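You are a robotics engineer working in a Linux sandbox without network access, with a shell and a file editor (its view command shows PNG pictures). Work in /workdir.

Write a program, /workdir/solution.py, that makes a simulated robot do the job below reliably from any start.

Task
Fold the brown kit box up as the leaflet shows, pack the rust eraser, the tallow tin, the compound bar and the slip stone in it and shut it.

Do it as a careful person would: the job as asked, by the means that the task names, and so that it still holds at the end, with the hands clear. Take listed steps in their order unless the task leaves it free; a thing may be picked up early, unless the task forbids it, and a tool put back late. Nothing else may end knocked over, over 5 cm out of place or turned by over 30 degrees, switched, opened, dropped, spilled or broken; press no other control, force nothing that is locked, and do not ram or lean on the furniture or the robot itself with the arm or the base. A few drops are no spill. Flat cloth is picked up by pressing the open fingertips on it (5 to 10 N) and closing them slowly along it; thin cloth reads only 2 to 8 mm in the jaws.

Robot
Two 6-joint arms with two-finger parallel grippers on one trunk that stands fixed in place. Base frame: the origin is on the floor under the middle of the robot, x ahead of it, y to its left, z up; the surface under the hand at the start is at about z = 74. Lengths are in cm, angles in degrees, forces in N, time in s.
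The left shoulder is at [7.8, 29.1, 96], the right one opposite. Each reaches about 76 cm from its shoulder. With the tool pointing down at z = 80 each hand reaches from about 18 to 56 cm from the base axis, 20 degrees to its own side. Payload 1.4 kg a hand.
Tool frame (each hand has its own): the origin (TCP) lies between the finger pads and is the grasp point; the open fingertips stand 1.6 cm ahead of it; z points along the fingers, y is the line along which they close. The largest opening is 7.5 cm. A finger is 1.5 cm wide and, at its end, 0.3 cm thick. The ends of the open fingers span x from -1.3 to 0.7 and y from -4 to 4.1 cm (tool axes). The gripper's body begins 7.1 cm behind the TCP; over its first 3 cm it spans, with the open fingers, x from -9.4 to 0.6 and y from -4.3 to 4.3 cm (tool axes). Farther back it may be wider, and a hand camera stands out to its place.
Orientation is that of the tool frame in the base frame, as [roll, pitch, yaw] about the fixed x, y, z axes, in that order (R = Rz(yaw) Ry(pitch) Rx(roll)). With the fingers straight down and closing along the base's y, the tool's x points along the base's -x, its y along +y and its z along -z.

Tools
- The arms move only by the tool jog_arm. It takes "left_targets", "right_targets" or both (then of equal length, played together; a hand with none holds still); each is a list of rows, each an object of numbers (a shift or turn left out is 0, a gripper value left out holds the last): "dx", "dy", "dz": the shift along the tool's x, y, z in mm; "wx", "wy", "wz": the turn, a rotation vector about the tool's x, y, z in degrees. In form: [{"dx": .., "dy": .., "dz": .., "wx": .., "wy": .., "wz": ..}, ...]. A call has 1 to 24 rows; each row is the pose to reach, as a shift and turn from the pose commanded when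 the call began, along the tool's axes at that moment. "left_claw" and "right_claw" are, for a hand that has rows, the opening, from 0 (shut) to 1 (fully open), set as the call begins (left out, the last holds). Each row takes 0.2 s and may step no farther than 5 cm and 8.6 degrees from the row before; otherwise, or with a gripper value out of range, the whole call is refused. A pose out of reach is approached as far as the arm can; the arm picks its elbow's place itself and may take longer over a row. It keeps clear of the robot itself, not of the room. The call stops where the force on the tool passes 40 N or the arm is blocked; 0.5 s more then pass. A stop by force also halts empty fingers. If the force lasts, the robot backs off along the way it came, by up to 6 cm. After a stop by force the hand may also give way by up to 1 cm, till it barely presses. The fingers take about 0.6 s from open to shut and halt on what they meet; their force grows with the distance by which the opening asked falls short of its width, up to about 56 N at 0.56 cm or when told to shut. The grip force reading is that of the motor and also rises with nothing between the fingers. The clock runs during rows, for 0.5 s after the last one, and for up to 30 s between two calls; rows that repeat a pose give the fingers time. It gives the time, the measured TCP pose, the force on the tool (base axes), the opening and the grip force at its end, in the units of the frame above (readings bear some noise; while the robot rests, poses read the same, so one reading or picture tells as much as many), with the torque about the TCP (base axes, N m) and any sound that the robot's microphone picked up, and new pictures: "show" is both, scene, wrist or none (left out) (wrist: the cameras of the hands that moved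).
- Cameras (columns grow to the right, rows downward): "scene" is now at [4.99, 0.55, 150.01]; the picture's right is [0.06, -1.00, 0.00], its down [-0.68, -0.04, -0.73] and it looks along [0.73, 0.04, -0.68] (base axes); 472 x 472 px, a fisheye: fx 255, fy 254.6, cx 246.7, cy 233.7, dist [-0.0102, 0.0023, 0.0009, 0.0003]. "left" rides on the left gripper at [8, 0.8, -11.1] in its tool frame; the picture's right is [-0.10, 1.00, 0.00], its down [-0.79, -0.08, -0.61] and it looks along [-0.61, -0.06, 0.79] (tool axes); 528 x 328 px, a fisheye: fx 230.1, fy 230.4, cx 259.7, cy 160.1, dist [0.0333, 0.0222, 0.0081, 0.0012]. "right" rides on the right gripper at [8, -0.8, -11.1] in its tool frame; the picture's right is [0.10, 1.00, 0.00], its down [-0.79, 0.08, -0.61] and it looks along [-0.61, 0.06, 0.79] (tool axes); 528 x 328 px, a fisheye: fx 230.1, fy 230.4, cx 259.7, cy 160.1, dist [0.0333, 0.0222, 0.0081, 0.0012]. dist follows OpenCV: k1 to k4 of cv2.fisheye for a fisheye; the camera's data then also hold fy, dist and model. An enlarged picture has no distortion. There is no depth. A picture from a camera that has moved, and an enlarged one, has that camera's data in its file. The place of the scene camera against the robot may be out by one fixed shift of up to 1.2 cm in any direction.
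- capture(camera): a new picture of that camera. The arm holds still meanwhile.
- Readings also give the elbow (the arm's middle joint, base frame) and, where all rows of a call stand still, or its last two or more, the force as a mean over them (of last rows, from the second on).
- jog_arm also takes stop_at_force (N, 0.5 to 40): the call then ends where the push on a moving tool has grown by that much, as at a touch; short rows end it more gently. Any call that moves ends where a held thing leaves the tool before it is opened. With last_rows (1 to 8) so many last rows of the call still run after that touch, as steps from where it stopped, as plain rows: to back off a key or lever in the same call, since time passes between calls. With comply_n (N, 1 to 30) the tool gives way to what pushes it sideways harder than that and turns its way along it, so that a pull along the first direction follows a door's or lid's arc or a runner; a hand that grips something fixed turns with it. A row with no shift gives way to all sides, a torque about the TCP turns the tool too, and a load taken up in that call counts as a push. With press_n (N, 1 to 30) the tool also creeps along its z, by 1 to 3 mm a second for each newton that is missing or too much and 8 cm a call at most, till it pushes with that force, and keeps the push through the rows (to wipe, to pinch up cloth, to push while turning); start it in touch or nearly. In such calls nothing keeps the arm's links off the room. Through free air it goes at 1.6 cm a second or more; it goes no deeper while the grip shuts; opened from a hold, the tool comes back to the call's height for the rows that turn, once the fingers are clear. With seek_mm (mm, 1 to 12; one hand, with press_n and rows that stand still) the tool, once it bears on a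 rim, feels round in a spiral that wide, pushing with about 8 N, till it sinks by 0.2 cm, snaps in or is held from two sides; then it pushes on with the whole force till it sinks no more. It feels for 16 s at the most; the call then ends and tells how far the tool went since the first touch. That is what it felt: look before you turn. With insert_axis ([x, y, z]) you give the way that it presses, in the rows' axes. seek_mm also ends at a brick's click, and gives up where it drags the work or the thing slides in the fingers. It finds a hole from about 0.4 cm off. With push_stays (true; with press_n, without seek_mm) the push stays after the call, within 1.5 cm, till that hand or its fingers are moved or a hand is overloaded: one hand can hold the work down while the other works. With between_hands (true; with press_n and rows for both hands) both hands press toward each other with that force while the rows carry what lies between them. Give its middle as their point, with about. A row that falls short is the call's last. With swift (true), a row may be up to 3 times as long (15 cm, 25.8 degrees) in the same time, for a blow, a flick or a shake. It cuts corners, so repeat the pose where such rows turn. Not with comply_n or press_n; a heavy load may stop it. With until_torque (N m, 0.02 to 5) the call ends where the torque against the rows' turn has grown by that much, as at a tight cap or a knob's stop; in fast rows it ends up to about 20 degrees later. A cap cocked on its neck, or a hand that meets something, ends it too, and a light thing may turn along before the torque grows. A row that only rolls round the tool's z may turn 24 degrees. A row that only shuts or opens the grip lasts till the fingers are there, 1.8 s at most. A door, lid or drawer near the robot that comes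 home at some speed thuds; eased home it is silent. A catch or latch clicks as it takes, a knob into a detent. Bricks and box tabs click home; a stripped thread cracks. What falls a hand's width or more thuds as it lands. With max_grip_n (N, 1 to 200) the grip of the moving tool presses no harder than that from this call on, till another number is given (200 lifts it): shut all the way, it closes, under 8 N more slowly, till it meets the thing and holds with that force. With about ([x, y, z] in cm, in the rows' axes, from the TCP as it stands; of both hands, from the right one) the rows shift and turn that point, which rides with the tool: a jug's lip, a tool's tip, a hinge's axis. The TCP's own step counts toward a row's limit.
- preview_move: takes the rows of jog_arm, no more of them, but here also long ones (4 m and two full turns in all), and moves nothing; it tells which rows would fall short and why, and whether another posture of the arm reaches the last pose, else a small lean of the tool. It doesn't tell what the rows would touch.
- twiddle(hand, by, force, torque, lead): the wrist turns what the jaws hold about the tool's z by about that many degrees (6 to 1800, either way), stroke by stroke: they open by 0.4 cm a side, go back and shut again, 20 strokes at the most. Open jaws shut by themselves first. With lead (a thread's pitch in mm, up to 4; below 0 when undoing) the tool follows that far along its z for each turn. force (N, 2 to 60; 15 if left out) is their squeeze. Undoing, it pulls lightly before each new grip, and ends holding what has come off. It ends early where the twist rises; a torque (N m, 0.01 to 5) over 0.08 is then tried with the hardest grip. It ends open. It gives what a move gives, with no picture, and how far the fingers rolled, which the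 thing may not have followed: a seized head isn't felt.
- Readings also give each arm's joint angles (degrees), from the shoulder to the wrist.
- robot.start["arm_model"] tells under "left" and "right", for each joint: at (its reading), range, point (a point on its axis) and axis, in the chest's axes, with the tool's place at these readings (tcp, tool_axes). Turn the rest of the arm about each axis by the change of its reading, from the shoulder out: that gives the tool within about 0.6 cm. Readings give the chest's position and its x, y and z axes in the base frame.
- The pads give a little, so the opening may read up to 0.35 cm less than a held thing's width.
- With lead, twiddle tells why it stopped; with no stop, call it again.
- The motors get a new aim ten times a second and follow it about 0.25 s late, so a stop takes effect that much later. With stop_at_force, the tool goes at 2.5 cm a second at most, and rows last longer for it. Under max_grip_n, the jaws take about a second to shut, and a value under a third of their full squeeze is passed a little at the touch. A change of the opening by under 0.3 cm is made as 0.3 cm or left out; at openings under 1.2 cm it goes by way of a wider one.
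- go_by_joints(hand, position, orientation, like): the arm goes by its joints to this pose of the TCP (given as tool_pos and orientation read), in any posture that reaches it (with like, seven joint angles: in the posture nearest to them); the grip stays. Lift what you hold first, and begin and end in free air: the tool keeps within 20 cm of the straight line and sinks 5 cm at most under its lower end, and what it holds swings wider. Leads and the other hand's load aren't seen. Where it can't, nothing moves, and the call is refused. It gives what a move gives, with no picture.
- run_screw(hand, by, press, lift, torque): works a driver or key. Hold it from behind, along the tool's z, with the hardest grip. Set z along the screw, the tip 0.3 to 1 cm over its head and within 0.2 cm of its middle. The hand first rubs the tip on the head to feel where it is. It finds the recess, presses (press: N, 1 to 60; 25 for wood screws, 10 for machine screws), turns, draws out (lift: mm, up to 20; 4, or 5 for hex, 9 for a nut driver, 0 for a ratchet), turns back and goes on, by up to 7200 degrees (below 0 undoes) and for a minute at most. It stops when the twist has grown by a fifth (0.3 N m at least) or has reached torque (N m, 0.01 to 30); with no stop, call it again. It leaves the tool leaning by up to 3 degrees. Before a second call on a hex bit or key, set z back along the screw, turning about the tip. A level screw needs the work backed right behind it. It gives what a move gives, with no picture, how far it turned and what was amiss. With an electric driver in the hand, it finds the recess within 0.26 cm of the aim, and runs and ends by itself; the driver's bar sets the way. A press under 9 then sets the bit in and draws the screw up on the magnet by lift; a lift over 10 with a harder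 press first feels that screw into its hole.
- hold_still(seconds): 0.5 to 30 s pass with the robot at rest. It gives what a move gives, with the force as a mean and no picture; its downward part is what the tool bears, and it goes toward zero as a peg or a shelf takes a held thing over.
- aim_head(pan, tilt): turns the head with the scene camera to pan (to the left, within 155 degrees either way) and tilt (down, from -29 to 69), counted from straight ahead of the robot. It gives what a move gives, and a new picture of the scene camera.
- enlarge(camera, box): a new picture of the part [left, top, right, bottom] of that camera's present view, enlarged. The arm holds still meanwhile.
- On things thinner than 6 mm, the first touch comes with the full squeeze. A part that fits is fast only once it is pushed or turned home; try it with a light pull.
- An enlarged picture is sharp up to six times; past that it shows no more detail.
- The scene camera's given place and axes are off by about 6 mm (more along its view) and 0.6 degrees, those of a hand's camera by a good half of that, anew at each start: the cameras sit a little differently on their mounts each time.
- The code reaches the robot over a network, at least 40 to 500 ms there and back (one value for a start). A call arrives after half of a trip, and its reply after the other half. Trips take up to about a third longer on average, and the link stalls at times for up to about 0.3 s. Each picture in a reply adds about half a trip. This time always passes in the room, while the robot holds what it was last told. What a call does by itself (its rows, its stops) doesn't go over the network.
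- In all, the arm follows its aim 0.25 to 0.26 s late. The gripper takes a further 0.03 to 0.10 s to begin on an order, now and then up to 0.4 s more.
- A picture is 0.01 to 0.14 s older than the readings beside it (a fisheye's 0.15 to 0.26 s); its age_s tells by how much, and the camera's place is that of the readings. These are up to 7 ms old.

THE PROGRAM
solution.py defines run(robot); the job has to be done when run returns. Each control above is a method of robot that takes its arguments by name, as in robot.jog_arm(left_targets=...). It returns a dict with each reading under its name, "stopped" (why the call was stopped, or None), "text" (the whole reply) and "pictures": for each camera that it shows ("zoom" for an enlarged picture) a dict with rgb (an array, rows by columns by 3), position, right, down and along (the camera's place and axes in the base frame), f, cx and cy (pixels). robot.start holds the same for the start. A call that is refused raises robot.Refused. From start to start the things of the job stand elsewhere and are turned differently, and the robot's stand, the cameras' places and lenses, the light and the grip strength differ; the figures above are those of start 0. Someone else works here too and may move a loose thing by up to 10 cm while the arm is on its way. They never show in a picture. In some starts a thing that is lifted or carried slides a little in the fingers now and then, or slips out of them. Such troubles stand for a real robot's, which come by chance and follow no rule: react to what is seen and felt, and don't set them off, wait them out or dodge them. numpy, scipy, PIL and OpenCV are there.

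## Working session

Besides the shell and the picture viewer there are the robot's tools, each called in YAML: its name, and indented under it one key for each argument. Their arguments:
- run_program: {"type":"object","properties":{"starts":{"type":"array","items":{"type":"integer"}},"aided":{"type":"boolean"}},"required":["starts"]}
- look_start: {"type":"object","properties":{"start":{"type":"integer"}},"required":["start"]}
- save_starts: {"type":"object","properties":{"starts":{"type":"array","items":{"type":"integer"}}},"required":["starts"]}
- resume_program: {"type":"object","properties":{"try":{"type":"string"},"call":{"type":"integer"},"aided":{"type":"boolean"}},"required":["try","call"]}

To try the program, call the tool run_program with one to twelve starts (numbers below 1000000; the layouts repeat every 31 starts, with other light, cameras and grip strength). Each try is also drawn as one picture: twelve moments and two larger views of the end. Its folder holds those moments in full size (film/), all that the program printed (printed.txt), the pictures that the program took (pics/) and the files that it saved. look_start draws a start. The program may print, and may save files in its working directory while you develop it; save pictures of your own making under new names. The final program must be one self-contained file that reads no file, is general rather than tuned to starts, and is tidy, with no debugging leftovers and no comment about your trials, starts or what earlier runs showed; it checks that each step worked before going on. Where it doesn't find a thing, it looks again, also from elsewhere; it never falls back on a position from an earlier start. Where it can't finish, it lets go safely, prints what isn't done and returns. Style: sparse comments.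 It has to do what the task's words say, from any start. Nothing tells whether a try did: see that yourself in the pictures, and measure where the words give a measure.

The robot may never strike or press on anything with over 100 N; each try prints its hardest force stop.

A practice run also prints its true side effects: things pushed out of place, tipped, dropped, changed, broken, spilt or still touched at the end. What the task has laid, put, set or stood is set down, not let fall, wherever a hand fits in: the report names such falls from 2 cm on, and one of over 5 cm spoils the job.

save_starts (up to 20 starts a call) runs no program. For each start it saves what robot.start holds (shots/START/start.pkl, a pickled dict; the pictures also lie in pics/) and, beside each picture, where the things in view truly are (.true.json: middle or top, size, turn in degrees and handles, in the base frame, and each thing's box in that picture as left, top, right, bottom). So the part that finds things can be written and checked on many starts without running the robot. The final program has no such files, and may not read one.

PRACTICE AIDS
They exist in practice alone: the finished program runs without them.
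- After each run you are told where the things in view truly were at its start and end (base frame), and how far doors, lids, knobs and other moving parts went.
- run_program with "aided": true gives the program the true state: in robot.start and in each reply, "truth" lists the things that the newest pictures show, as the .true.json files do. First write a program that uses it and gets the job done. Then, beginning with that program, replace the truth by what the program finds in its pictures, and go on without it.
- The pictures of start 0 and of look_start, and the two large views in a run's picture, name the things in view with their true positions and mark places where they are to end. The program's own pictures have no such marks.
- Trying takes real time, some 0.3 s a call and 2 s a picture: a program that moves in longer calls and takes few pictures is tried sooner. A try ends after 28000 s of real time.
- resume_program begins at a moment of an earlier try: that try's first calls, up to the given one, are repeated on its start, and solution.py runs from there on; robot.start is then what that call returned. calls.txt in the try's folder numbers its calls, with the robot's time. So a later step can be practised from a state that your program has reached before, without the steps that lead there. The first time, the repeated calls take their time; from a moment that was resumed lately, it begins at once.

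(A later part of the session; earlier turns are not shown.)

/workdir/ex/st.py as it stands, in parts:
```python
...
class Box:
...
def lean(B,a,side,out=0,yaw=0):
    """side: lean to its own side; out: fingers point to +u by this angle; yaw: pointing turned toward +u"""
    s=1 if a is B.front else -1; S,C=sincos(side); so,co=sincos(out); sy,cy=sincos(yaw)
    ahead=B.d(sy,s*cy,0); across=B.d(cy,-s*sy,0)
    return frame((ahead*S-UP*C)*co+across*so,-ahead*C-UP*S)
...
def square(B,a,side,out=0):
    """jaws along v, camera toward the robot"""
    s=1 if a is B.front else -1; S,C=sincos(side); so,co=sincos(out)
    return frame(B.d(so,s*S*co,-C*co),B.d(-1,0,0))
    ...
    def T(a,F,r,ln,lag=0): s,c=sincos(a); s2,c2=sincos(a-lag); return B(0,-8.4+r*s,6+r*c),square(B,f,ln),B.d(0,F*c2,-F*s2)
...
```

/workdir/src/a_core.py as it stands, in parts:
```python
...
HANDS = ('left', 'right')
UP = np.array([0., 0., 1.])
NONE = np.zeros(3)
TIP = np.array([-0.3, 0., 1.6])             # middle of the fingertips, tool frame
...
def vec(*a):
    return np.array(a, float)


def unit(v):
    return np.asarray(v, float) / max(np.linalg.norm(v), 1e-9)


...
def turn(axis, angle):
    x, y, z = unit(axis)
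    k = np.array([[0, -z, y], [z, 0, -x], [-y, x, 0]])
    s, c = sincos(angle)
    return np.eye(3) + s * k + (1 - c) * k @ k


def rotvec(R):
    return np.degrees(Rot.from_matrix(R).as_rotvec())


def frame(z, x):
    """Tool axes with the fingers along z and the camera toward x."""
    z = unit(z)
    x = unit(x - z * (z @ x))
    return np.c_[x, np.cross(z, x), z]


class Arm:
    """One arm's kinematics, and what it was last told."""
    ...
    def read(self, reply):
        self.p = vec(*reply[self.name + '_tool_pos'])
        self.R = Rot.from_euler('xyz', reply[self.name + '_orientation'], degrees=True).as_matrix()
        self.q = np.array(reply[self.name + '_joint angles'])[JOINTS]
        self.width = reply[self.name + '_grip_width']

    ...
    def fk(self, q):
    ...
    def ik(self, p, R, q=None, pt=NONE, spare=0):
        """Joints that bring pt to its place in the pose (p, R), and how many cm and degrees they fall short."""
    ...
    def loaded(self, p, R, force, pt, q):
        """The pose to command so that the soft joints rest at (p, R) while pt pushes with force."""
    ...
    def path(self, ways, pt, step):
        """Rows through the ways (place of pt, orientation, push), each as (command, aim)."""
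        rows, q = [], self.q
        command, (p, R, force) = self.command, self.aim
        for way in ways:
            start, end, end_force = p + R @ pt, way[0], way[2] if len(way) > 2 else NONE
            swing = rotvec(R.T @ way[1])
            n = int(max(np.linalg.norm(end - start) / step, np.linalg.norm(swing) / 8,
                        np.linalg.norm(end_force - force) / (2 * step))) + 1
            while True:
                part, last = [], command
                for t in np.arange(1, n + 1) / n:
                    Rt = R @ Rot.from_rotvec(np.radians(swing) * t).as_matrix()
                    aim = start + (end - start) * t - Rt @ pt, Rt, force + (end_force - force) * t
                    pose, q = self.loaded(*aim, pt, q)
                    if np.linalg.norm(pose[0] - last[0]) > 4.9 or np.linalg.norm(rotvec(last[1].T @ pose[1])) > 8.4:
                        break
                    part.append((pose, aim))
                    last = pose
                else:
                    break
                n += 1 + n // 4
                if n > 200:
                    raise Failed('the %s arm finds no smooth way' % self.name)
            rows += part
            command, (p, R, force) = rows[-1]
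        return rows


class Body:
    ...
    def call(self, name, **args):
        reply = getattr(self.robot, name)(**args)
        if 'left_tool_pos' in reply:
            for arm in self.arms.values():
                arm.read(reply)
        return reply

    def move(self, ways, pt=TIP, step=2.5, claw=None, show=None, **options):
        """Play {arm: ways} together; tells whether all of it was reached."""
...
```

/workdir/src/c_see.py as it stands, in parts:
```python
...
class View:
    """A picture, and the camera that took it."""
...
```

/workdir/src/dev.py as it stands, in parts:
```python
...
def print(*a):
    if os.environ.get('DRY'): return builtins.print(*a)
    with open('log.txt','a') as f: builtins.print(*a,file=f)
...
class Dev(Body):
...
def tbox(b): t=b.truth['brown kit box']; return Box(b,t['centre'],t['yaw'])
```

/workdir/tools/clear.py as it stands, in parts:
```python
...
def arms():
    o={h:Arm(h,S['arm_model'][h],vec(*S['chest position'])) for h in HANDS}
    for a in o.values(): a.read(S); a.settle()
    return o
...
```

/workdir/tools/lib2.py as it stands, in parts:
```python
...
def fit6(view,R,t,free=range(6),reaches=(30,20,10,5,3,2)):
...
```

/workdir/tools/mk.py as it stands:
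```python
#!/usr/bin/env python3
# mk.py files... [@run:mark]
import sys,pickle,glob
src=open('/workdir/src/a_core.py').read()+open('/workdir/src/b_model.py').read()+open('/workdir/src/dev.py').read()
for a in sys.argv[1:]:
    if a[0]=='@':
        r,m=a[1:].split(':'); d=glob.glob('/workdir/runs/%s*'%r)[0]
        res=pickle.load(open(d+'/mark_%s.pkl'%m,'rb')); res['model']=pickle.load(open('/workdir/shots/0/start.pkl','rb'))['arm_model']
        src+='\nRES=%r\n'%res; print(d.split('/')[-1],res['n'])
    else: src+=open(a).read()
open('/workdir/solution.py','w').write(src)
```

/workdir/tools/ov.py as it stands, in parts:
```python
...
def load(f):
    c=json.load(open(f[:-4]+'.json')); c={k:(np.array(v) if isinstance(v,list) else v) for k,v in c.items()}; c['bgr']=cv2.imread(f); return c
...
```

View /tmp/a.png

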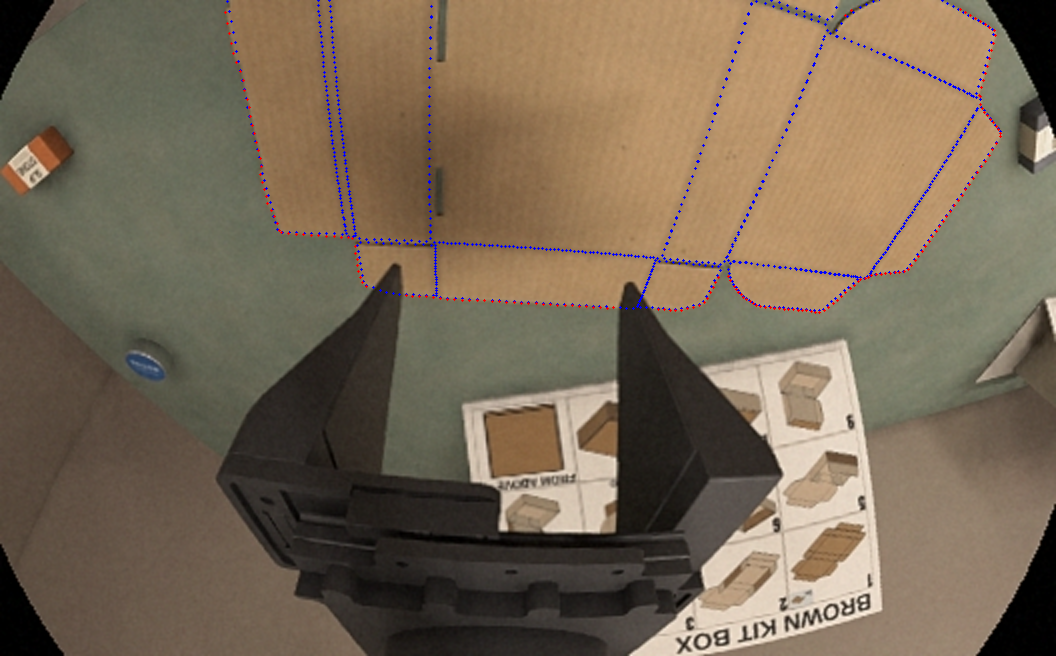

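```bash
cd /workdir && cat > /tmp/t2.py <<'E'
exec(open('/workdir/tools/lib2.py').read())
st=pickle.load(open('shots/0/start.pkl','rb'))
for s in (3,4,8,9,10):
  D=pickle.load(open(f'runs/046_start{s}/shots.pkl','rb')); st=pickle.load(open(f'shots/{s}/start.pkl','rb'))
  for h in HANDS:
    arm=Arm(h,st['arm_model'][h],vec(*st['chest position'])); X=[]
    for d in D:
        if d['hand']!=h or d['tag']=='15N': continue
        b=d['box']; R0=turn(UP,b['yaw']); t0=vec(*b['centre'][:2],74)
        v=View(d['cam']); R,t,n,N,e,px=fit6(v,R0,t0)
        if e>0.3 or n<80 or np.linalg.norm(R0@R.T@(d['p']-t)+t0-d['p'])>3: continue
        X.append((d,R0@R.T@(d['p']-t)+t0,R0@R.T@d['R']))
    def res(x,full=False):
        out=[]
        for d,pt,Rt in X:
            q=arm.ik(d['p'],d['R'],d['q'])[0]; p,R=arm.fk(q+x[:6])[:2]
            out.append(np.r_[p+R@(TIP+x[6:9])-pt-Rt@TIP,rotvec(R@Rot.from_rotvec(np.radians(x[9:12])).as_matrix()@Rt.T)])
        out=np.array(out)
        return out if full else np.r_[(out/[.1,.1,.1,.4,.4,.4]).ravel(),x[:6]/2,x[6:9]/0.25,x[9:12]/0.3]
    r=least_squares(res,np.zeros(12)); o=res(r.x,True)
    print(s,h[0],len(X),'dq',r.x[:6],'mount',r.x[6:9],r.x[9:],'rms',np.sqrt((o**2).mean(0)))
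    if s==8:
        for (d,_,_),e in zip(X,o): print('     ',d['tag'],e,d['q'],arm.fk(d['q'])[0]-d['p'])
E
time python3 /tmp/t2.py
```

```text
3 l 7 dq [ 0.36 -3.53  5.56 -5.98  0.33  0.14] mount [-0.07  0.23  0.14] [-0.39  0.38 -0.03] rms [0.2  0.17 0.47 0.4  0.68 0.2 ]
3 r 7 dq [-0.4  -0.97  1.82 -1.4   0.14  2.45] mount [ 0.63  0.17 -0.93] [-0.14 -0.32  0.04] rms [0.23 0.25 0.17 0.35 0.33 0.34]
4 l 5 dq [ 1.29 -2.87  5.33 -6.36  0.87 -2.34] mount [ 0.26  0.18 -0.65] [-0.04 -0.02  0.03] rms [0.12 0.1  0.17 0.27 0.21 0.41]
4 r 7 dq [-0.55 -1.44  2.37 -2.62 -1.99 -1.26] mount [ 0.49  0.2  -0.3 ] [-0.16 -0.31 -0.05] rms [0.22 0.19 0.22 0.34 0.41 0.25]
8 l 7 dq [-0.83  1.02 -1.25  2.33  1.55 -3.22] mount [ 0.51 -0.22 -0.37] [0.25 0.45 0.1 ] rms [0.12 0.33 0.16 0.31 0.51 0.41]
      far [-0.01  0.19 -0.12  0.06 -0.55 -0.31] [ 24.1  53.   68.9  31.4  63.5 -24.3] [0.02 0.02 0.02]
      near [-0.1  -0.74  0.17 -0.01 -0.68  0.34] [ 58.   28.6 115.1  -0.1  89.3 -18.4] [ 0.01 -0.06 -0.02]
      sq0 [-0.09  0.19 -0.17 -0.49  0.02  0.64] [38.1 60.3 50.7 68.6 90.2 61.7] [0.03 0.01 0.02]
      sq0hi [-0.11  0.27  0.02 -0.49  0.06  0.17] [41.3 54.3 39.6 81.7 98.9 65. ] [ 0.02 -0.03 -0.02]
      sq30 [-0.02  0.05  0.26 -0.42 -0.65  0.69] [ 27.2  30.8 113.1  12.8  72.   55.1] [ 0.02 -0.04 -0.02]
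      lean [-0.19 -0.01  0.02  0.13 -0.7  -0.1 ] [ 38.4  35.1 101.3  12.7  75.1 -23. ] [ 0.   -0.   -0.03]
      4N [-0.18  0.25 -0.21  0.05 -0.41  0.11] [ 38.5  41.5 103.6   3.7  75.1 -23.3] [ 0.04 -0.05  0.01]
8 r 7 dq [ 0.03  0.13 -0.12 -0.54  0.23  1.15] mount [-0.2  -0.1  -0.57] [0.48 0.18 0.04] rms [0.07 0.2  0.1  0.21 0.24 0.26]
      far [-0.01  0.33  0.06  0.06 -0.1   0.24] [ 19.5  72.8  30.1  71.8  53.9 -79.5] [0.01 0.02 0.05]
      near [ 0.08  0.2  -0.12 -0.14  0.44 -0.41] [  16.2   20.4  124.3   36.2   53.4 -108.7] [ 0.02 -0.03 -0.02]
      sq0 [ 0.05  0.11  0.03  0.09 -0.04  0.19] [27.  53.7 63.3 62.6 89.7  2.7] [0.   0.04 0.04]
      sq0hi [ 0.06 -0.15  0.    0.48 -0.22  0.37] [27.  38.8 66.3 65.3 90.4  3.1] [-0.01 -0.01  0.  ]
      sq30 [ 0.02 -0.08  0.17 -0.05  0.35 -0.12] [  9.5  64.   50.   74.3  61.5 -16.4] [ 0.02 -0.01  0.02]
      lean [-0.14 -0.2  -0.05  0.16 -0.13  0.27] [ 18.4  46.9  78.8  58.3  56.3 -96.2] [0.06 0.01 0.01]
      4N [ 0.04 -0.24 -0.15 -0.13  0.11 -0.06] [ 18.4  51.8  82.2  49.7  56.5 -96.7] [0.01 0.02 0.01]
9 l 6 dq [ 2.08 -1.86  2.39 -5.46  2.13 -2.72] mount [ 0.04 -0.    0.24] [-0.36 -0.04  0.06] rms [0.17 0.33 0.15 0.35 0.46 0.38]
9 r 7 dq [ 0.14  2.09 -3.07  3.38  2.08 -2.63] mount [-0.31  0.12  0.08] [-0.67 -0.14 -0.07] rms [0.13 0.41 0.21 0.22 0.49 0.32]
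10 l 7 dq [-0.82  2.65 -4.16  3.47 -0.28 -2.26] mount [-0.09 -0.06 -0.05] [ 0.12 -0.03  0.06] rms [0.16 0.08 0.17 0.39 0.47 0.29]
10 r 5 dq [-0.13  2.93 -4.91  3.87  1.5  -1.42] mount [-0.34  0.58 -0.15] [-0.55  0.12 -0.09] rms [0.09 0.19 0.16 0.22 0.46 0.37]
real	0m7.375s
user	0m7.330s
sys	0m0.200s
```

```bash
cd /workdir && python3 - <<'E'
s=open('src/a_core.py').read()
a=s.index("            while True:\n                part, last"); b=s.index("        return rows\n")
s=s[:a]+'''            for t in np.arange(1, n + 1) / n:
                Rt = R @ Rot.from_rotvec(np.radians(swing) * t).as_matrix()
                aim = start + (end - start) * t - Rt @ pt, Rt, force + (end_force - force) * t
                pose, q = self.loaded(*aim, pt, q)
                shift, twist = pose[0] - command[0], rotvec(command[1].T @ pose[1])
                parts = int(max(np.linalg.norm(shift) / 4.9, np.linalg.norm(twist) / 8.4)) + 1
                rows += [((command[0] + shift * k, command[1] @ spin(twist * k)), aim)
                         for k in np.arange(1, parts + 1) / parts]
                command = pose
            p, R, force = aim
'''+s[b:]
s=s.replace("R @ Rot.from_rotvec(np.radians(swing) * t).as_matrix()","R @ spin(swing * t)")
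s=s.replace('''def rotvec(R):''','''def spin(vector):
    return turn(vector, np.linalg.norm(vector))


def rotvec(R):''')
open('src/a_core.py','w').write(s)
E
cat > ex/e22.py <<'E'
def rest(b):
    W={}
    for a,s in ((b.arms['left'],1),(b.arms['right'],-1)):
        W[a]=[(vec(30,s*36,100),frame(-UP,vec(-1,0,0))),(vec(14,s*53,100),frame(vec(0,0.3*s,-1),vec(-0.4,-s,0)))]
    b.move(W,step=4.5)
def run(robot):
    b=Dev(robot); rest(b)
    b.call('aim_head',pan=0,tilt=58)
    b.call('enlarge',camera='scene',box=[126,160,366,330])
    B=tbox(b); out=[]; rng=np.random.default_rng(1)
    def shot(a,tag):
        r=b.call('capture',camera=a.name); c=r['pictures'][a.name]
        out.append(dict(tag=tag,hand=a.name,p=a.p,R=a.R,q=a.q,w=a.width,cmd=a.command,cam=c,box=b.truth['brown kit box']))
    for a,s in ((B.front,-1),(B.back,1)):
        sy=1 if a.name=='left' else -1
        b.move({a:[(vec(30,sy*36,100),frame(-UP,vec(-1,0,0)))]},step=4.5)
        n=0
        while n<26:
            U=rng.uniform; sq=n>=13
            p=B(U(-12,10),(U(-16,10) if s<0 else U(0,30)),U(6,14))
            R=square(B,a,U(-5,45),U(-10,15)) if sq else lean(B,a,U(10,36),U(-13,13),U(-15,15))
            q,e1,e2=a.ik(p,R,spare=8)
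            if e1>0.1 or e2>1: continue
            n+=1; b.move({a:[(p,R)]},step=4.5,claw=1); shot(a,'sq' if sq else 'lean')
        rest(b)
    pickle.dump(out,open('shots.pkl','wb'))
E
python3 tools/mk.py ex/st.py ex/e22.py; python3 - <<'E'
import json
print({json.load(open(f'/workdir/shots/{s}/pics/000_scene.true.json'))['things'][0]['centre'][2] for s in range(34)})
E
```

```text
{74.1, 74.2}
```

run_program:
  starts: [1,22,27,16]
  aided: true

```text
start 1: the program ran to its end; ended at 142 s after 111 calls; force stops 0; side effects: none; picture: runs/047_start1/film.png
truly, at the start (base frame, cm): brown kit box middle [43.0, -5.8, 74.1], turned 5.0 degrees; rust eraser middle [28.8, 29.8, 75.0], turned -16.0 degrees; brown kit box inside top [43.0, -5.7, 74.3], turned 5.0 degrees; tallow tin middle [32.6, -39.8, 75.0], turned 162.0 degrees; compound bar middle [45.7, 39.8, 75.0], turned -84.0 degrees; slip stone middle [56.1, -33.9, 74.9], turned 162.0 degrees; brown kit box left front ear middle [31.7, -18.2, 74.1], turned to -0.0 degrees (shut 90.0, open 0.0); brown kit box left side middle [30.7, -7.0, 74.1], turned to 0.0 degrees (shut 90.0, open 0.0); brown kit box left back ear middle [29.6, 4.2, 74.1], turned to 0.0 degrees (shut 90.0, open 0.0); brown kit box left lid wing middle [29.6, 15.7, 74.1], turned to 0.0 degrees (shut 90.0, open 0.0); brown kit box front wall middle [44.1, -17.2, 74.1], turned to -0.0 degrees (shut 90.0, open 0.0); brown kit box wall top middle [44.4, -20.3, 74.1], turned to -0.0 degrees (shut 90.0, open 0.0); brown kit box inner wall middle [44.7, -23.3, 74.1], turned to -0.0 degrees (shut 90.0, open 0.0); brown kit box back wall middle [41.9, 5.5, 74.1], turned to -0.0 degrees (shut 90.0, open 0.0);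 brown kit box lid middle [40.9, 16.4, 74.1], turned to 0.0 degrees (shut 90.0, open 0.0); brown kit box lid flap middle [39.9, 26.8, 74.1], turned to 0.0 degrees (shut 90.0, open 0.0)
truly, at the end (base frame, cm): brown kit box middle [43.0, -5.8, 74.1], turned 5.0 degrees; rust eraser middle [28.8, 29.8, 75.0], turned -16.0 degrees; brown kit box inside top [43.0, -5.7, 74.3], turned 5.0 degrees; tallow tin middle [32.6, -39.8, 75.0], turned 162.0 degrees; compound bar middle [45.7, 39.8, 75.0], turned -84.0 degrees; slip stone middle [56.1, -33.9, 74.9], turned 162.0 degrees; walnut rail middle [30.0, 82.0, 74.6], turned -90.0 degrees
truly, parts that move: brown kit box left front ear turns from 90 (shut) to 0 (open) degrees: -0 at the start, -0 to -0 on the way, -0 at the end; brown kit box left side turns from 90 (shut) to 0 (open) degrees: 0 at the start, 0 to 0 on the way, 0 at the end; brown kit box left back ear turns from 90 (shut) to 0 (open) degrees: 0 at the start, 0 to 0 on the way, 0 at the end; brown kit box left lid wing turns from 90 (shut) to 0 (open) degrees: 0 at the start, 0 to 0 on the way, 0 at the end; brown kit box front wall turns from 90 (shut) to 0 (open) degrees: -0 at the start, -0 to -0 on the way, -0 at the end; brown kit box wall top turns from 90 (shut) to 0 (open) degrees: -0 at the start, -0 to -0 on the way, -0 at the end; brown kit box inner wall turns from 90 (shut) to 0 (open) degrees: -0 at the start, -0 to -0 on the way, -0 at the end; brown kit box back wall turns from 90 (shut) to 0 (open) degrees: -0 at the start, -0 to -0 on the way, -0 at the end

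start 22: the program ran to its end; ended at 131 s after 111 calls; force stops 0; side effects: none; picture: runs/047_start22/film.png
truly, at the start (base frame, cm): brown kit box middle [46.3, -2.6, 74.2], turned -5.0 degrees; rust eraser middle [51.2, 39.7, 75.0], turned 73.0 degrees; brown kit box inside top [46.3, -2.4, 74.3], turned -5.0 degrees; tallow tin middle [51.2, -33.7, 75.0], turned -35.0 degrees; compound bar middle [57.7, 50.6, 75.0], turned 124.0 degrees; slip stone middle [56.0, -24.7, 74.9], turned 56.0 degrees; brown kit box left front ear middle [32.9, -12.6, 74.2], turned to 0.0 degrees (shut 90.0, open 0.0); brown kit box left back ear middle [35.0, 9.8, 74.2], turned to -0.0 degrees (shut 90.0, open 0.0); brown kit box left lid wing middle [37.1, 21.1, 74.2], turned to -0.0 degrees (shut 90.0, open 0.0); brown kit box left side middle [33.9, -1.4, 74.2], turned to -0.0 degrees (shut 90.0, open 0.0); brown kit box front wall middle [45.2, -14.0, 74.2], turned to 0.0 degrees (shut 90.0, open 0.0); brown kit box wall top middle [44.9, -17.0, 74.2], turned to -0.0 degrees (shut 90.0, open 0.0); brown kit box inner wall middle [44.7, -20.1, 74.2], turned to 0.0 degrees (shut 90.0, open 0.0); brown kit box back wall middle [47.4, 8.8, 74.2], turned to -0.1 degrees (shut 90.0, open 0.0); brown kit box lid middle [48.4, 19.6, 74.2], turned to 0.1 degrees (shut 90.0, open 0.0); brown kit box lid flap middle [49.4, 30.0, 74.1], turned to -0.0 degrees (shut 90.0, open 0.0)
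truly, at the end (base frame, cm): brown kit box middle [46.3, -2.6, 74.2], turned -5.0 degrees; rust eraser middle [51.2, 39.7, 75.0], turned 73.0 degrees; brown kit box inside top [46.3, -2.4, 74.3], turned -5.0 degrees; tallow tin middle [51.2, -33.7, 75.0], turned -35.0 degrees; compound bar middle [57.7, 50.6, 75.0], turned 124.0 degrees; slip stone middle [56.0, -24.7, 74.9], turned 56.0 degrees
truly, parts that move: brown kit box left front ear turns from 90 (shut) to 0 (open) degrees: 0 at the start, 0 to 0 on the way, 0 at the end; brown kit box left back ear turns from 90 (shut) to 0 (open) degrees: -0 at the start, -0 to -0 on the way, -0 at the end; brown kit box left lid wing turns from 90 (shut) to 0 (open) degrees: -0 at the start, -0 to -0 on the way, -0 at the end; brown kit box left side turns from 90 (shut) to 0 (open) degrees: -0 at the start, -0 to -0 on the way, -0 at the end; brown kit box front wall turns from 90 (shut) to 0 (open) degrees: 0 at the start, 0 to 0 on the way, 0 at the end; brown kit box wall top turns from 90 (shut) to 0 (open) degrees: -0 at the start, -0 to -0 on the way, -0 at the end; brown kit box inner wall turns from 90 (shut) to 0 (open) degrees: 0 at the start, 0 to 0 on the way, 0 at the end; brown kit box back wall turns from 90 (shut) to 0 (open) degrees: -0.1 at the start, -0.1 to -0.1 on the way, -0.1 at the end

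start 27: the program ran to its end; ended at 146 s after 111 calls; force stops 0; side effects: none; picture: runs/047_start27/film.png
truly, at the start (base frame, cm): brown kit box middle [43.5, -4.0, 74.1], turned -6.0 degrees; rust eraser middle [52.1, 22.5, 75.3], turned -93.0 degrees; brown kit box inside top [43.5, -3.9, 74.3], turned -6.0 degrees; tallow tin middle [25.5, -39.5, 75.0], turned 29.0 degrees; compound bar middle [43.0, 28.9, 75.3], turned -134.0 degrees; slip stone middle [48.4, -50.9, 74.9], turned 94.0 degrees; post cap middle [36.9, 65.0, 74.8], turned -90.0 degrees; post cap middle [31.7, 65.0, 74.8], turned -90.0 degrees; post cap middle [42.1, 65.0, 74.8], turned -90.0 degrees; post cap middle [26.5, 65.0, 74.8], turned -90.0 degrees; brown kit box left front ear middle [29.9, -13.9, 74.1], turned to -0.0 degrees (shut 90.0, open 0.0); light puck middle [48.5, 65.0, 75.4], turned -90.0 degrees; brown kit box inner wall middle [41.6, -21.5, 74.1], turned to 0.0 degrees (shut 90.0, open 0.0); brown kit box lid flap middle [47.1, 28.5, 74.1], turned to -0.0 degrees (shut 90.0, open 0.0); brown kit box wall top middle [41.9, -18.5, 74.1], turned to 0.0 degrees (shut 90.0, open 0.0); brown kit box front wall middle [42.2, -15.4, 74.1], turned to -0.0 degrees (shut 90.0, open 0.0)
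truly, at the end (base frame, cm): brown kit box middle [43.5, -4.0, 74.1], turned -6.0 degrees; rust eraser middle [52.1, 22.5, 75.3], turned -93.0 degrees; brown kit box inside top [43.5, -3.9, 74.3], turned -6.0 degrees; tallow tin middle [25.5, -39.5, 75.0], turned 29.0 degrees; compound bar middle [43.0, 28.9, 75.3], turned -134.0 degrees; slip stone middle [48.4, -50.9, 74.9], turned 94.0 degrees; walnut rail middle [25.0, 77.0, 74.6], turned -90.0 degrees; walnut rail middle [29.7, 77.0, 74.6], turned -90.0 degrees; boxwood rail middle [34.4, 77.0, 74.6], turned -90.0 degrees; boxwood rail middle [39.1, 77.0, 74.6], turned -90.0 degrees
truly, parts that move: brown kit box left front ear turns from 90 (shut) to 0 (open) degrees: -0 at the start, -0 to -0 on the way, -0 at the end; brown kit box inner wall turns from 90 (shut) to 0 (open) degrees: 0 at the start, 0 to 0 on the way, 0 at the end; brown kit box lid flap turns from 90 (shut) to 0 (open) degrees: -0 at the start, -0 to -0 on the way, -0 at the end; brown kit box wall top turns from 90 (shut) to 0 (open) degrees: 0 at the start, 0 to 0 on the way, 0 at the end; brown kit box front wall turns from 90 (shut) to 0 (open) degrees: -0 at the start, -0 to -0 on the way, -0 at the end; brown kit box back wall turns from 90 (shut) to 0 (open) degrees: -0 at the start, -0 to -0 on the way, -0 at the end; brown kit box left back ear turns from 90 (shut) to 0 (open) degrees: 0 at the start, 0 to 0 on the way, 0 at the end; brown kit box right back ear turns from 90 (shut) to 0 (open) degrees: 0 at the start, 0 to 0 on the way, 0 at the end

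start 16: the program ran to its end; ended at 133 s after 111 calls; force stops 0; side effects: none; picture: runs/047_start16/film.png
truly, at the start (base frame, cm): brown kit box middle [44.9, -9.4, 74.1], turned 14.0 degrees; rust eraser middle [48.0, 36.6, 75.0], turned 96.0 degrees; brown kit box inside top [44.9, -9.2, 74.3], turned 14.0 degrees; tallow tin middle [52.6, -48.2, 75.0], turned 98.0 degrees; compound bar middle [51.4, 23.7, 75.2], turned -68.0 degrees; slip stone middle [53.5, -56.7, 74.9], turned -174.0 degrees; brown kit box left lid wing middle [28.5, 9.9, 74.1], turned to 0.0 degrees (shut 90.0, open 0.0); brown kit box left front ear middle [35.6, -23.3, 74.1], turned to 0.0 degrees (shut 90.0, open 0.0); brown kit box lid middle [39.6, 12.3, 74.1], turned to -0.0 degrees (shut 90.0, open 0.0); brown kit box left back ear middle [30.2, -1.4, 74.1], turned to 0.0 degrees (shut 90.0, open 0.0); brown kit box back wall middle [42.2, 1.7, 74.1], turned to 0.0 degrees (shut 90.0, open 0.0); brown kit box left side middle [32.9, -12.3, 74.1], turned to -0.0 degrees (shut 90.0, open 0.0); brown kit box lid flap middle [37.0, 22.5, 74.1], turned to 0.0 degrees (shut 90.0, open 0.0); brown kit box front wall middle [47.7, -20.4, 74.1], turned to -0.0 degrees (shut 90.0, open 0.0); brown kit box wall top middle [48.4, -23.4, 74.1], turned to 0.0 degrees (shut 90.0, open 0.0); brown kit box inner wall middle [49.1, -26.4, 74.1], turned to 0.0 degrees (shut 90.0, open 0.0)
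truly, at the end (base frame, cm): brown kit box middle [44.9, -9.4, 74.1], turned 14.0 degrees; rust eraser middle [48.0, 36.6, 75.0], turned 96.0 degrees; brown kit box inside top [44.9, -9.2, 74.3], turned 14.0 degrees; tallow tin middle [52.6, -48.2, 75.0], turned 98.0 degrees; compound bar middle [51.4, 23.7, 75.2], turned -68.0 degrees; slip stone middle [53.5, -56.7, 74.9], turned -174.0 degrees; walnut rail middle [35.0, 72.0, 74.6], turned -90.0 degrees; walnut rail middle [39.7, 72.0, 74.6], turned -90.0 degrees; post cap middle [46.9, 60.0, 74.8], turned -90.0 degrees; brown kit box left front ear middle [35.6, -23.3, 74.1], turned to 0.0 degrees (shut 90.0, open 0.0)
truly, parts that move: brown kit box left lid wing turns from 90 (shut) to 0 (open) degrees: 0 at the start, 0 to 0 on the way, 0 at the end; brown kit box left front ear turns from 90 (shut) to 0 (open) degrees: 0 at the start, 0 to 0 on the way, 0 at the end; brown kit box lid turns from 90 (shut) to 0 (open) degrees: -0 at the start, -0 to -0 on the way, -0 at the end; brown kit box left back ear turns from 90 (shut) to 0 (open) degrees: 0 at the start, 0 to 0 on the way, 0 at the end; brown kit box back wall turns from 90 (shut) to 0 (open) degrees: 0 at the start, 0 to 0 on the way, 0 at the end; brown kit box left side turns from 90 (shut) to 0 (open) degrees: -0 at the start, -0 to -0 on the way, -0 at the end; brown kit box lid flap turns from 90 (shut) to 0 (open) degrees: 0 at the start, 0 to 0 on the way, 0 at the end; brown kit box front wall turns from 90 (shut) to 0 (open) degrees: -0 at the start, -0 to -0 on the way, -0 at the end
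```

```bash
cd /workdir && cat > /tmp/t3.py <<'E'
exec(open('/workdir/tools/lib2.py').read())
ALL={}
for s in (1,22,27,16):
  D=pickle.load(open(f'runs/047_start{s}/shots.pkl','rb')); st=pickle.load(open(f'shots/{s}/start.pkl','rb'))
  for h in HANDS:
    arm=Arm(h,st['arm_model'][h],vec(*st['chest position'])); X=[]
    for d in D:
        if d['hand']!=h: continue
        b=d['box']; R0=turn(UP,b['yaw']); t0=vec(*b['centre'][:2],74)
        v=View(d['cam']); best=None
        for w in [NONE]+list(4*np.eye(3))+list(-4*np.eye(3)):
            Q=spin(w); R,t,n,N,e,px=fit6(v,Q@R0,Q@(t0-d['p'])+d['p'],reaches=(20,12,6,3,2))
            if e>0 and (best is None or n*(1-e)>best[2]*(1-best[4])): best=R,t,n,N,e
        R,t,n,N,e=best
        if e>0.32 or n<70 or np.linalg.norm(R0@R.T@(d['p']-t)+t0-d['p'])>3.5: print('bad',s,h,n,N,e); continue
        X.append(dict(q=arm.ik(d['p'],d['R'],d['q'])[0],qc=arm.ik(*d['cmd'],d['q'])[0],p0=d['p'],R0=d['R'],p=R0@R.T@(d['p']-t)+t0,R=R0@R.T@d['R'],n=n))
    ALL[s,h]=X
pickle.dump(ALL,open('/tmp/cal.pkl','wb'))
E
time python3 /tmp/t3.py
cat > /tmp/t4.py <<'E'
exec(open('/workdir/tools/lib2.py').read())
ALL=pickle.load(open('/tmp/cal.pkl','rb'))
def run(name,sig,show=False):
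  O=[]
  for (s,h),X in ALL.items():
    st=pickle.load(open(f'shots/{s}/start.pkl','rb')); arm=Arm(h,st['arm_model'][h],vec(*st['chest position'])); qm=np.mean([d['q'] for d in X],0)
    sg=np.concatenate([np.full(n,sig.get(k,1e-6)) for k,n in (('dq',6),('tp',3),('tr',3),('bp',3),('br',3),('gain',6),('flex',6),('lash',6))])
    def res(z,full=False):
        x=z*sg; out=[]
        for d in X:
            q=d['q']; lag=d['qc']-q
            p,R=arm.fk(q+x[:6]+x[18:24]*(q-qm)/50+x[24:30]*lag+x[30:36]*np.sign(lag))[:2]
            Q=spin(x[15:18]); p=Q@(p+R@x[6:9]-arm.points[0])+arm.points[0]+x[12:15]; R=Q@R@spin(x[9:12])
            out.append(np.r_[p+R@TIP-d['p']-d['R']@TIP,rotvec(R@d['R'].T)])
        out=np.array(out)
        return out if full else np.r_[(out/[.1,.1,.1,.3,.3,.3]).ravel(),z]
    r=least_squares(res,np.zeros(36),loss='soft_l1',max_nfev=8); o=res(r.x,True); O.append(o); x=r.x*sg
    if show: print(s,h[0],len(X),*[x[a:b] for a,b in ((0,6),(6,9),(9,12),(12,15),(15,18),(18,24),(24,30),(30,36)) if np.abs(x[a:b]).max()>0.01])
  O=np.vstack(O); print(name,'rms',np.sqrt((O**2).mean(0)),'med',np.median(np.abs(O),0)*1.48)
if __name__=='__main__':
  run('dq+mount',dict(dq=3,tp=.3,tr=.3))
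  run('dq+tool',dict(dq=3,tp=1,tr=3),True)
  run('dq+tool+base',dict(dq=3,tp=1,tr=3,bp=1,br=2),True)
  run('dq+mount+gain',dict(dq=3,tp=.3,tr=.3,gain=1),True)
  run('dq+mount+lash',dict(dq=3,tp=.3,tr=.3,flex=0.5,lash=0.5),True)
E
time python3 /tmp/t4.py
```

```text
bad 1 left 135 137 0.3278744276301163
bad 1 right 180 264 0.3511631157516971
bad 27 right 158 255 0.3820525560097626
dq+mount rms [0.21 0.24 0.23 0.26 0.52 0.23] med [0.15 0.22 0.12 0.22 0.35 0.14]
1 l 25 [ 0.06  0.27 -0.16  0.12  0.85  0.2 ] [-0.12 -0.4   0.35] [-0.09  0.34  0.06]
1 r 25 [-0.7   1.36 -1.68  2.13 -0.01  0.78] [-0.38 -0.02  0.14] [-0.19 -0.02  0.8 ]
22 l 26 [-0.47  0.66 -0.69  1.33 -0.11  1.64] [ 0.31  0.17 -0.95] [-0.08 -0.07 -1.76]
22 r 26 [-0.15 -1.01  1.98 -2.36 -0.89  0.72] [ 0.27  0.06 -0.19] [ 0.2  -0.17  0.68]
27 l 26 [ 0.75 -0.38  0.6  -0.47  1.94  0.12] [-0.23  0.15  0.21] [-0.17 -0.33 -0.22]
27 r 25 [ 0.57 -1.1   2.34 -3.57 -0.09  0.7 ] [ 0.11  0.07 -0.55] [-0.26  0.03  0.65]
16 l 26 [ 0.05 -0.4   0.42 -0.68 -0.72 -1.7 ] [ 0.56  0.1  -0.39] [-0.13  0.06  1.59]
16 r 26 [ 0.61  1.61 -2.54  2.67  2.35 -0.54] [ 0.79 -0.25 -1.07] [-0.66  0.06 -0.36]
dq+tool rms [0.2  0.25 0.23 0.26 0.52 0.23] med [0.15 0.23 0.13 0.22 0.34 0.14]
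1 l 25 [ 0.28  0.33  0.55 -0.06  0.32  0.44] [-0.07 -0.37  0.17] [ 0.04  0.28 -0.2 ] [ 0.39  0.04 -0.31] [ 0.44 -1.07 -0.12]
1 r 25 [-0.66  0.68  0.81  1.65 -0.75  0.61] [-0.33 -0.09  0.04] [-0.05 -0.24  0.68] [ 0.91  0.53 -0.13] [-0.33 -1.13 -0.29]
22 l 26 [-0.45  0.3   0.46  1.25 -0.27  1.55] [ 0.36  0.14 -0.94] [-0.06 -0.18 -1.65] [ 0.45 -0.25 -0.16] [ 0.11 -0.58  0.2 ]
22 r 26 [-0.16  0.72  0.69 -2.35 -1.59  0.8 ] [ 0.22  0.   -0.06] [ 0.1  -0.12  0.8 ] [-0.47 -0.27  0.28] [-0.47 -0.99 -0.07]
27 l 26 [ 0.1   0.47  0.39 -0.16  1.63 -0.18] [-0.19  0.22 -0.04] [-0.1  -0.33  0.03] [-0.17 -0.58 -0.32] [-0.06 -0.89 -0.04]
27 r 25 [-0.01  1.17  0.26 -2.84 -0.8   0.51] [ 0.07  0.   -0.3 ] [-0.32  0.1   0.51] [-0.81 -0.09  0.21] [-0.17 -1.19 -0.  ]
16 l 26 [-0.48  0.3  -0.22 -0.47 -1.21 -2.04] [ 0.46  0.18 -0.5 ] [0.03 0.09 1.83] [-0.51 -0.4  -0.02] [ 0.39 -0.4   0.21]
16 r 26 [ 0.34  0.46  0.68  1.05  2.21 -0.58] [ 0.83 -0.19 -1.18] [-0.65 -0.04 -0.49] [0.85 0.32 0.17] [-0.09 -0.36  0.15]
dq+tool+base rms [0.16 0.17 0.19 0.22 0.52 0.22] med [0.08 0.16 0.11 0.15 0.29 0.14]
1 l 25 [ 0.13 -0.15  0.26 -0.03  0.98  0.23] [-0.13 -0.39  0.45] [0.04 0.32 0.02] [-0.39 -0.17 -0.59 -0.96  0.11 -0.05]
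1 r 25 [-0.65  1.52 -1.78  2.15 -0.11  1.53] [-0.42 -0.12  0.09] [-0.09 -0.05  0.02] [-1.61 -0.01  0.36  0.03 -0.19  0.25]
22 l 26 [-0.48  0.68 -1.08  1.75 -0.1   3.33] [ 0.36  0.27 -0.81] [-0.06 -0.15 -0.05] [-0.9  -0.33 -0.29 -0.98 -0.44 -0.03]
22 r 26 [-0.11 -1.45  2.67 -2.79 -0.79  1.5 ] [ 0.21 -0.05 -0.17] [ 0.1  -0.07  0.02] [ 0.09 -0.21 -0.8  -0.43 -0.11  0.04]
27 l 26 [ 0.73 -0.6   0.56 -0.25  1.91  0.28] [-0.23  0.17  0.37] [-0.16 -0.29 -0.01] [-0.59  0.45 -0.02 -0.25 -0.78 -0.06]
27 r 25 [ 0.54 -1.7   2.93 -3.7  -0.04  1.36] [ 0.02 -0.03 -0.41] [-0.33  0.11  0.01] [-0.12  0.41 -0.45  0.19 -0.19  0.  ]
16 l 26 [-0.02 -0.84  0.6  -0.42 -0.68 -3.31] [ 0.5  -0.01 -0.14] [-0.06  0.01  0.03] [-0.06  0.62 -0.15 -0.46 -0.41 -0.08]
16 r 26 [ 0.41  1.49 -2.88  3.33  2.22 -1.12] [ 0.85 -0.14 -0.81] [-0.49  0.06 -0.  ] [-1.27  0.62  0.87 -0.92 -0.45  0.04]
dq+mount+gain rms [0.17 0.17 0.22 0.27 0.54 0.29] med [0.11 0.15 0.1  0.22 0.29 0.21]
1 l 25 [ 0.14  0.22  0.02 -0.08  0.98  0.25] [-0.1  -0.41  0.31] [0.03 0.31 0.02] [ 0.09  0.37  0.3  -0.3  -0.   -0.15] [-0.15 -0.19 -0.18  0.16  0.   -0.05]
1 r 25 [-0.64  1.32 -1.74  2.13 -0.02  1.68] [-0.32 -0.1   0.17] [-0.2   0.02  0.02] [-1.11  0.23  0.08  0.15 -0.01 -0.08] [-0.05 -0.1   0.07 -0.03 -0.06 -0.1 ]
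22 l 26 [-0.68  0.24 -1.39  2.39 -0.07  3.14] [ 0.33  0.24 -0.34] [ 0.01 -0.03 -0.05] [-0.03  0.07 -0.03 -0.09 -0.02 -0.01] [-0.05 -0.04  0.1  -0.08 -0.21  0.05]
22 r 26 [-0.17 -1.06  2.05 -2.44 -0.87  1.43] [ 0.27  0.02 -0.19] [ 0.16 -0.15  0.01] [ 0.15 -0.03 -0.24  0.22 -0.03  0.06] [-0.06  0.02  0.12 -0.18 -0.01  0.05]
27 l 26 [ 0.78 -0.31  0.58 -0.54  1.92  0.38] [-0.21  0.16  0.17] [-0.18 -0.31 -0.01] [-0.24 -0.04 -0.1  -0.11 -0.05 -0.05] [-0.06 -0.03 -0.    0.03 -0.07 -0.05]
27 r 25 [ 0.54 -1.31  2.4  -3.44 -0.14  1.3 ] [ 0.09 -0.02 -0.46] [-0.21  0.03  0.01] [-0.29 -0.07 -0.22 -0.14 -0.22 -0.11] [-0.    0.04  0.02 -0.03 -0.01 -0.01]
16 l 26 [-0.03 -0.47  0.4  -0.55 -0.74 -3.32] [ 0.55 -0.07 -0.33] [-0.11  0.06  0.03] [ 0.02 -0.03 -0.14 -0.12 -0.05  0.05] [-0.06  0.13  0.07  0.02  0.   -0.06]
16 r 26 [ 0.51  1.21 -2.26  2.76  2.33 -0.96] [ 0.75 -0.14 -0.86] [-0.65  0.06  0.  ] [-0.15 -0.1  -0.    0.2   0.09 -0.04] [-0.15  0.04  0.07 -0.04 -0.15 -0.04]
dq+mount+lash rms [0.2  0.21 0.22 0.27 0.53 0.24] med [0.12 0.17 0.11 0.23 0.32 0.16]
real	0m40.913s
user	0m40.717s
sys	0m0.328s

real	0m49.930s
user	0m50.049s
sys	0m0.072s
```

```bash
cd /workdir && cat > /tmp/t5.py <<'E'
exec(open('/workdir/tools/lib2.py').read())
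ALL=pickle.load(open('/tmp/cal.pkl','rb'))
st=pickle.load(open('shots/0/start.pkl','rb'))
A={h:Arm(h,st['arm_model'][h],vec(0,0,96)) for h in HANDS}
print(A['left'].points,A['left'].axes,A['left'].range)
def basis(arm,d):
    p,R,P,ax=arm.fk(d['q']); tip=p+R@TIP
    col=lambda a,c:np.r_[np.cross(a,tip-c)*np.pi/180,a]
    tr=lambda a:np.r_[a,0,0,0]
    J=[col(a,c) for a,c in zip(ax,P)]; lag=d['qc']-d['q']
    B={'dq1':J[:3],'dq2':J[3:],'tp':[tr(a) for a in R.T],'tr':[col(a,p+R@vec(8,0,-11)) for a in R.T],'bp':[tr(a) for a in np.eye(3)],'br':[col(a,P[0]) for a in np.eye(3)],
       'len':[tr(unit(P[2]-P[1])),tr(unit(P[3]-P[2]))],'gain':[j*(a-b)/50 for j,a,b in zip(J,d['q'],(30,45,70,50,75,0))],
       'sin':[j*f(np.radians(a)) for j,a in zip(J,d['q']) for f in (np.sin,np.cos)]}
    g=lambda j,c:np.cross(ax[j],c-P[j])@-UP/30
    com=p+R@vec(1,0,-12)
    S={'sag':[J[1]*g(1,P[2]),J[1]*g(1,com),J[2]*g(2,com),J[3]*g(3,com),J[4]*g(4,com),J[5]*g(5,p+R@vec(8,0,-11))],'bend':[col(np.cross(UP,unit((com-P[0])*(1,1,0))),P[0])*np.linalg.norm((com-P[0])[:2])/30],
       'lash':[j*np.tanh(l/0.2) for j,l in zip(J,lag)],'slash':[J[j]*np.tanh(g(j,com)*10) for j in (1,2,3,4)],'tool':B['tp']+B['tr'],'const':J[1:4]+B['bp'][::2]+B['br'][1:2]}
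    y=np.r_[d['p']+d['R']@TIP-tip,rotvec(d['R']@R.T)]
    return B,S,y
DATA={k:[basis(A[k[1]],d) for d in X] for k,X in ALL.items()}
W=1/np.array([.1,.1,.1,.3,.3,.3])
def run(sig,sh,show=False):
    K=list(DATA); blocks=[];S=[];Y=[]
    for k in K:
        blocks.append(np.vstack([np.array([c*s for n,s in sig.items() for c in B[n]]).T*W[:,None] for B,_,_ in DATA[k]]))
        S.append(np.vstack([np.array([np.zeros(6)]+[c*3 for n in sh for c in s[n]]).T*W[:,None] for _,s,_ in DATA[k]])); Y+=[y*W for _,_,y in DATA[k]]
    from scipy.linalg import block_diag
    M=np.c_[block_diag(*blocks),np.vstack(S)]; Y=np.concatenate(Y); w=np.ones(len(Y))
    for _ in range(8):
        x=np.linalg.solve(M.T@(M*w[:,None])+np.eye(M.shape[1]),M.T@(w*Y)); r=(Y-M@x); w=np.repeat(1/(1+(r.reshape(-1,6)**2).mean(1)),6)
    O=r.reshape(-1,6)/W; n=blocks[0].shape[1]; sc=np.concatenate([[s]*len(DATA[K[0]][0][0][m]) for m,s in sig.items()])
    print(list(sig),sh,'\n   rms',np.sqrt((O**2).mean(0)),'med',np.median(np.abs(O),0)*1.48,'shared',x[n*8+1:]*3)
    if show: print(x[:n*8].reshape(8,n)*sc)
b=dict(dq1=1,dq2=2,tp=.3,tr=.3)
run(b,[]); run(b,['sag']); run(b,['sag','tool']); run({**b,'bp':.6},['sag']); run({**b,'bp':.6},['sag','bend']);run({**b,'bp':.6},['sag','lash']); run({**b,'bp':.6},['sag','slash'])
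run({**b,'len':.6},['sag']); run({**b,'gain':.6},['sag']); run({**b,'sin':.6},['sag']); run({**b,'bp':.6,'br':.5},['sag','bend','tool','lash'],True)
E
time python3 /tmp/t5.py
```

```text
[[  6.    30.    91.91]
 [  7.77  29.06  96.  ]
 [ 11.95  26.84 121.97]
 [ 34.23  15.03 122.51]
 [ 37.74  13.17 115.12]
 [ 34.26  15.   111.58]] [[ 0.    0.   -1.  ]
 [ 0.47  0.88  0.  ]
 [ 0.47  0.88  0.  ]
 [ 0.47  0.88  0.  ]
 [ 0.88 -0.47  0.  ]
 [-0.    0.01  1.  ]] [[-148.  173.]
 [ -88.  118.]
 [   2.  175.]
 [ -88.   88.]
 [   2.  178.]
 [-118.  118.]]
['dq1', 'dq2', 'tp', 'tr'] [] 
   rms [0.2  0.25 0.22 0.28 0.53 0.24] med [0.16 0.23 0.13 0.25 0.36 0.16] shared []
['dq1', 'dq2', 'tp', 'tr'] ['sag'] 
   rms [0.21 0.24 0.22 0.27 0.5  0.24] med [0.17 0.22 0.11 0.23 0.28 0.16] shared [0.42 0.19 0.21 1.39 0.96 0.03]
['dq1', 'dq2', 'tp', 'tr'] ['sag', 'tool'] 
   rms [0.21 0.24 0.22 0.27 0.49 0.24] med [0.17 0.21 0.11 0.22 0.28 0.16] shared [ 0.48  0.16  0.26  1.63  1.81 -0.11  0.19 -0.   -0.13 -0.2   0.26  0.3 ]
['dq1', 'dq2', 'tp', 'tr', 'bp'] ['sag'] 
   rms [0.16 0.17 0.21 0.25 0.47 0.23] med [0.1  0.16 0.09 0.2  0.23 0.14] shared [ 1.76 -0.73  0.97  1.48  1.72  0.09]
['dq1', 'dq2', 'tp', 'tr', 'bp'] ['sag', 'bend'] 
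   rms [0.16 0.15 0.22 0.24 0.47 0.23] med [0.09 0.12 0.11 0.2  0.2  0.15] shared [ 1.29  2.94  0.43  1.78  4.78  0.6  -3.37]
['dq1', 'dq2', 'tp', 'tr', 'bp'] ['sag', 'lash'] 
   rms [0.16 0.16 0.22 0.26 0.48 0.22] med [0.09 0.13 0.08 0.18 0.21 0.15] shared [ 1.56 -0.56  0.92  1.31  1.27  0.06 -0.15 -0.04  0.01 -0.02 -0.1  -0.05]
['dq1', 'dq2', 'tp', 'tr', 'bp'] ['sag', 'slash'] 
   rms [0.15 0.17 0.21 0.25 0.47 0.23] med [0.08 0.15 0.09 0.18 0.21 0.14] shared [ 1.13  0.02  0.03  4.61  5.78  0.17 -1.52  0.79 -0.44 -0.64]
['dq1', 'dq2', 'tp', 'tr', 'len'] ['sag'] 
   rms [0.18 0.24 0.22 0.25 0.48 0.23] med [0.12 0.21 0.1  0.21 0.22 0.15] shared [ 0.81 -0.07  0.2   1.88  1.32 -0.03]
['dq1', 'dq2', 'tp', 'tr', 'gain'] ['sag'] 
   rms [0.16 0.17 0.21 0.28 0.52 0.3 ] med [0.11 0.16 0.1  0.22 0.28 0.22] shared [ 0.48  0.04  0.16  1.16  1.   -0.17]
['dq1', 'dq2', 'tp', 'tr', 'sin'] ['sag'] 
   rms [0.16 0.18 0.21 0.27 0.51 0.29] med [0.1  0.16 0.09 0.22 0.29 0.21] shared [ 0.3   0.17 -0.14  1.65  0.97 -0.05]
['dq1', 'dq2', 'tp', 'tr', 'bp', 'br'] ['sag', 'bend', 'tool', 'lash'] 
   rms [0.16 0.13 0.2  0.23 0.48 0.21] med [0.08 0.12 0.09 0.11 0.18 0.15] shared [ 1.22  1.55  0.29  1.89  4.14  0.18 -1.97  0.28  0.03 -0.26 -0.17  0.26  0.46 -0.11 -0.03 -0.   -0.01 -0.08 -0.05]
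[[ 0.26  0.1   0.52 -0.11  0.47  1.07 -0.28 -0.25  0.36  0.18  0.25  0.03  0.56 -0.17 -0.39  0.24 -0.85 -0.06]
 [-0.61  0.1   0.84  1.36 -0.56  1.08 -0.48 -0.11  0.48  0.02 -0.13  0.05  1.1   0.43 -0.07 -0.19 -0.7  -0.15]
 [-0.51 -0.11 -0.08  1.78 -0.38  3.6   0.23  0.26 -0.64  0.1  -0.12 -0.14  0.66 -0.33 -0.47  0.17 -0.5   0.13]
 [-0.05  0.17  0.27 -2.12 -1.43  1.3   0.07 -0.01  0.22  0.19 -0.04  0.03 -0.31 -0.32  0.06 -0.42 -0.61 -0.01]
 [ 0.11 -0.09  0.38 -0.15  1.61  0.24 -0.33  0.24  0.32  0.02 -0.21 -0.06  0.07 -0.68 -0.39 -0.07 -0.61 -0.03]
 [ 0.11  0.25  0.37 -2.85 -0.65  0.65 -0.16 -0.06  0.1  -0.19  0.17  0.03 -0.55 -0.13  0.13 -0.14 -0.66  0.03]
 [-0.49 -0.01 -0.07 -0.64 -1.11 -3.24  0.23  0.16 -0.17  0.12  0.12  0.04 -0.28 -0.46 -0.05  0.21 -0.31  0.12]
 [ 0.66  0.1   0.41  1.39  2.13 -1.16  0.72 -0.22 -0.68 -0.45 -0.05  0.02  1.2   0.11  0.21 -0.07 -0.3   0.16]]
real	0m0.623s
user	0m0.843s
sys	0m0.062s
```

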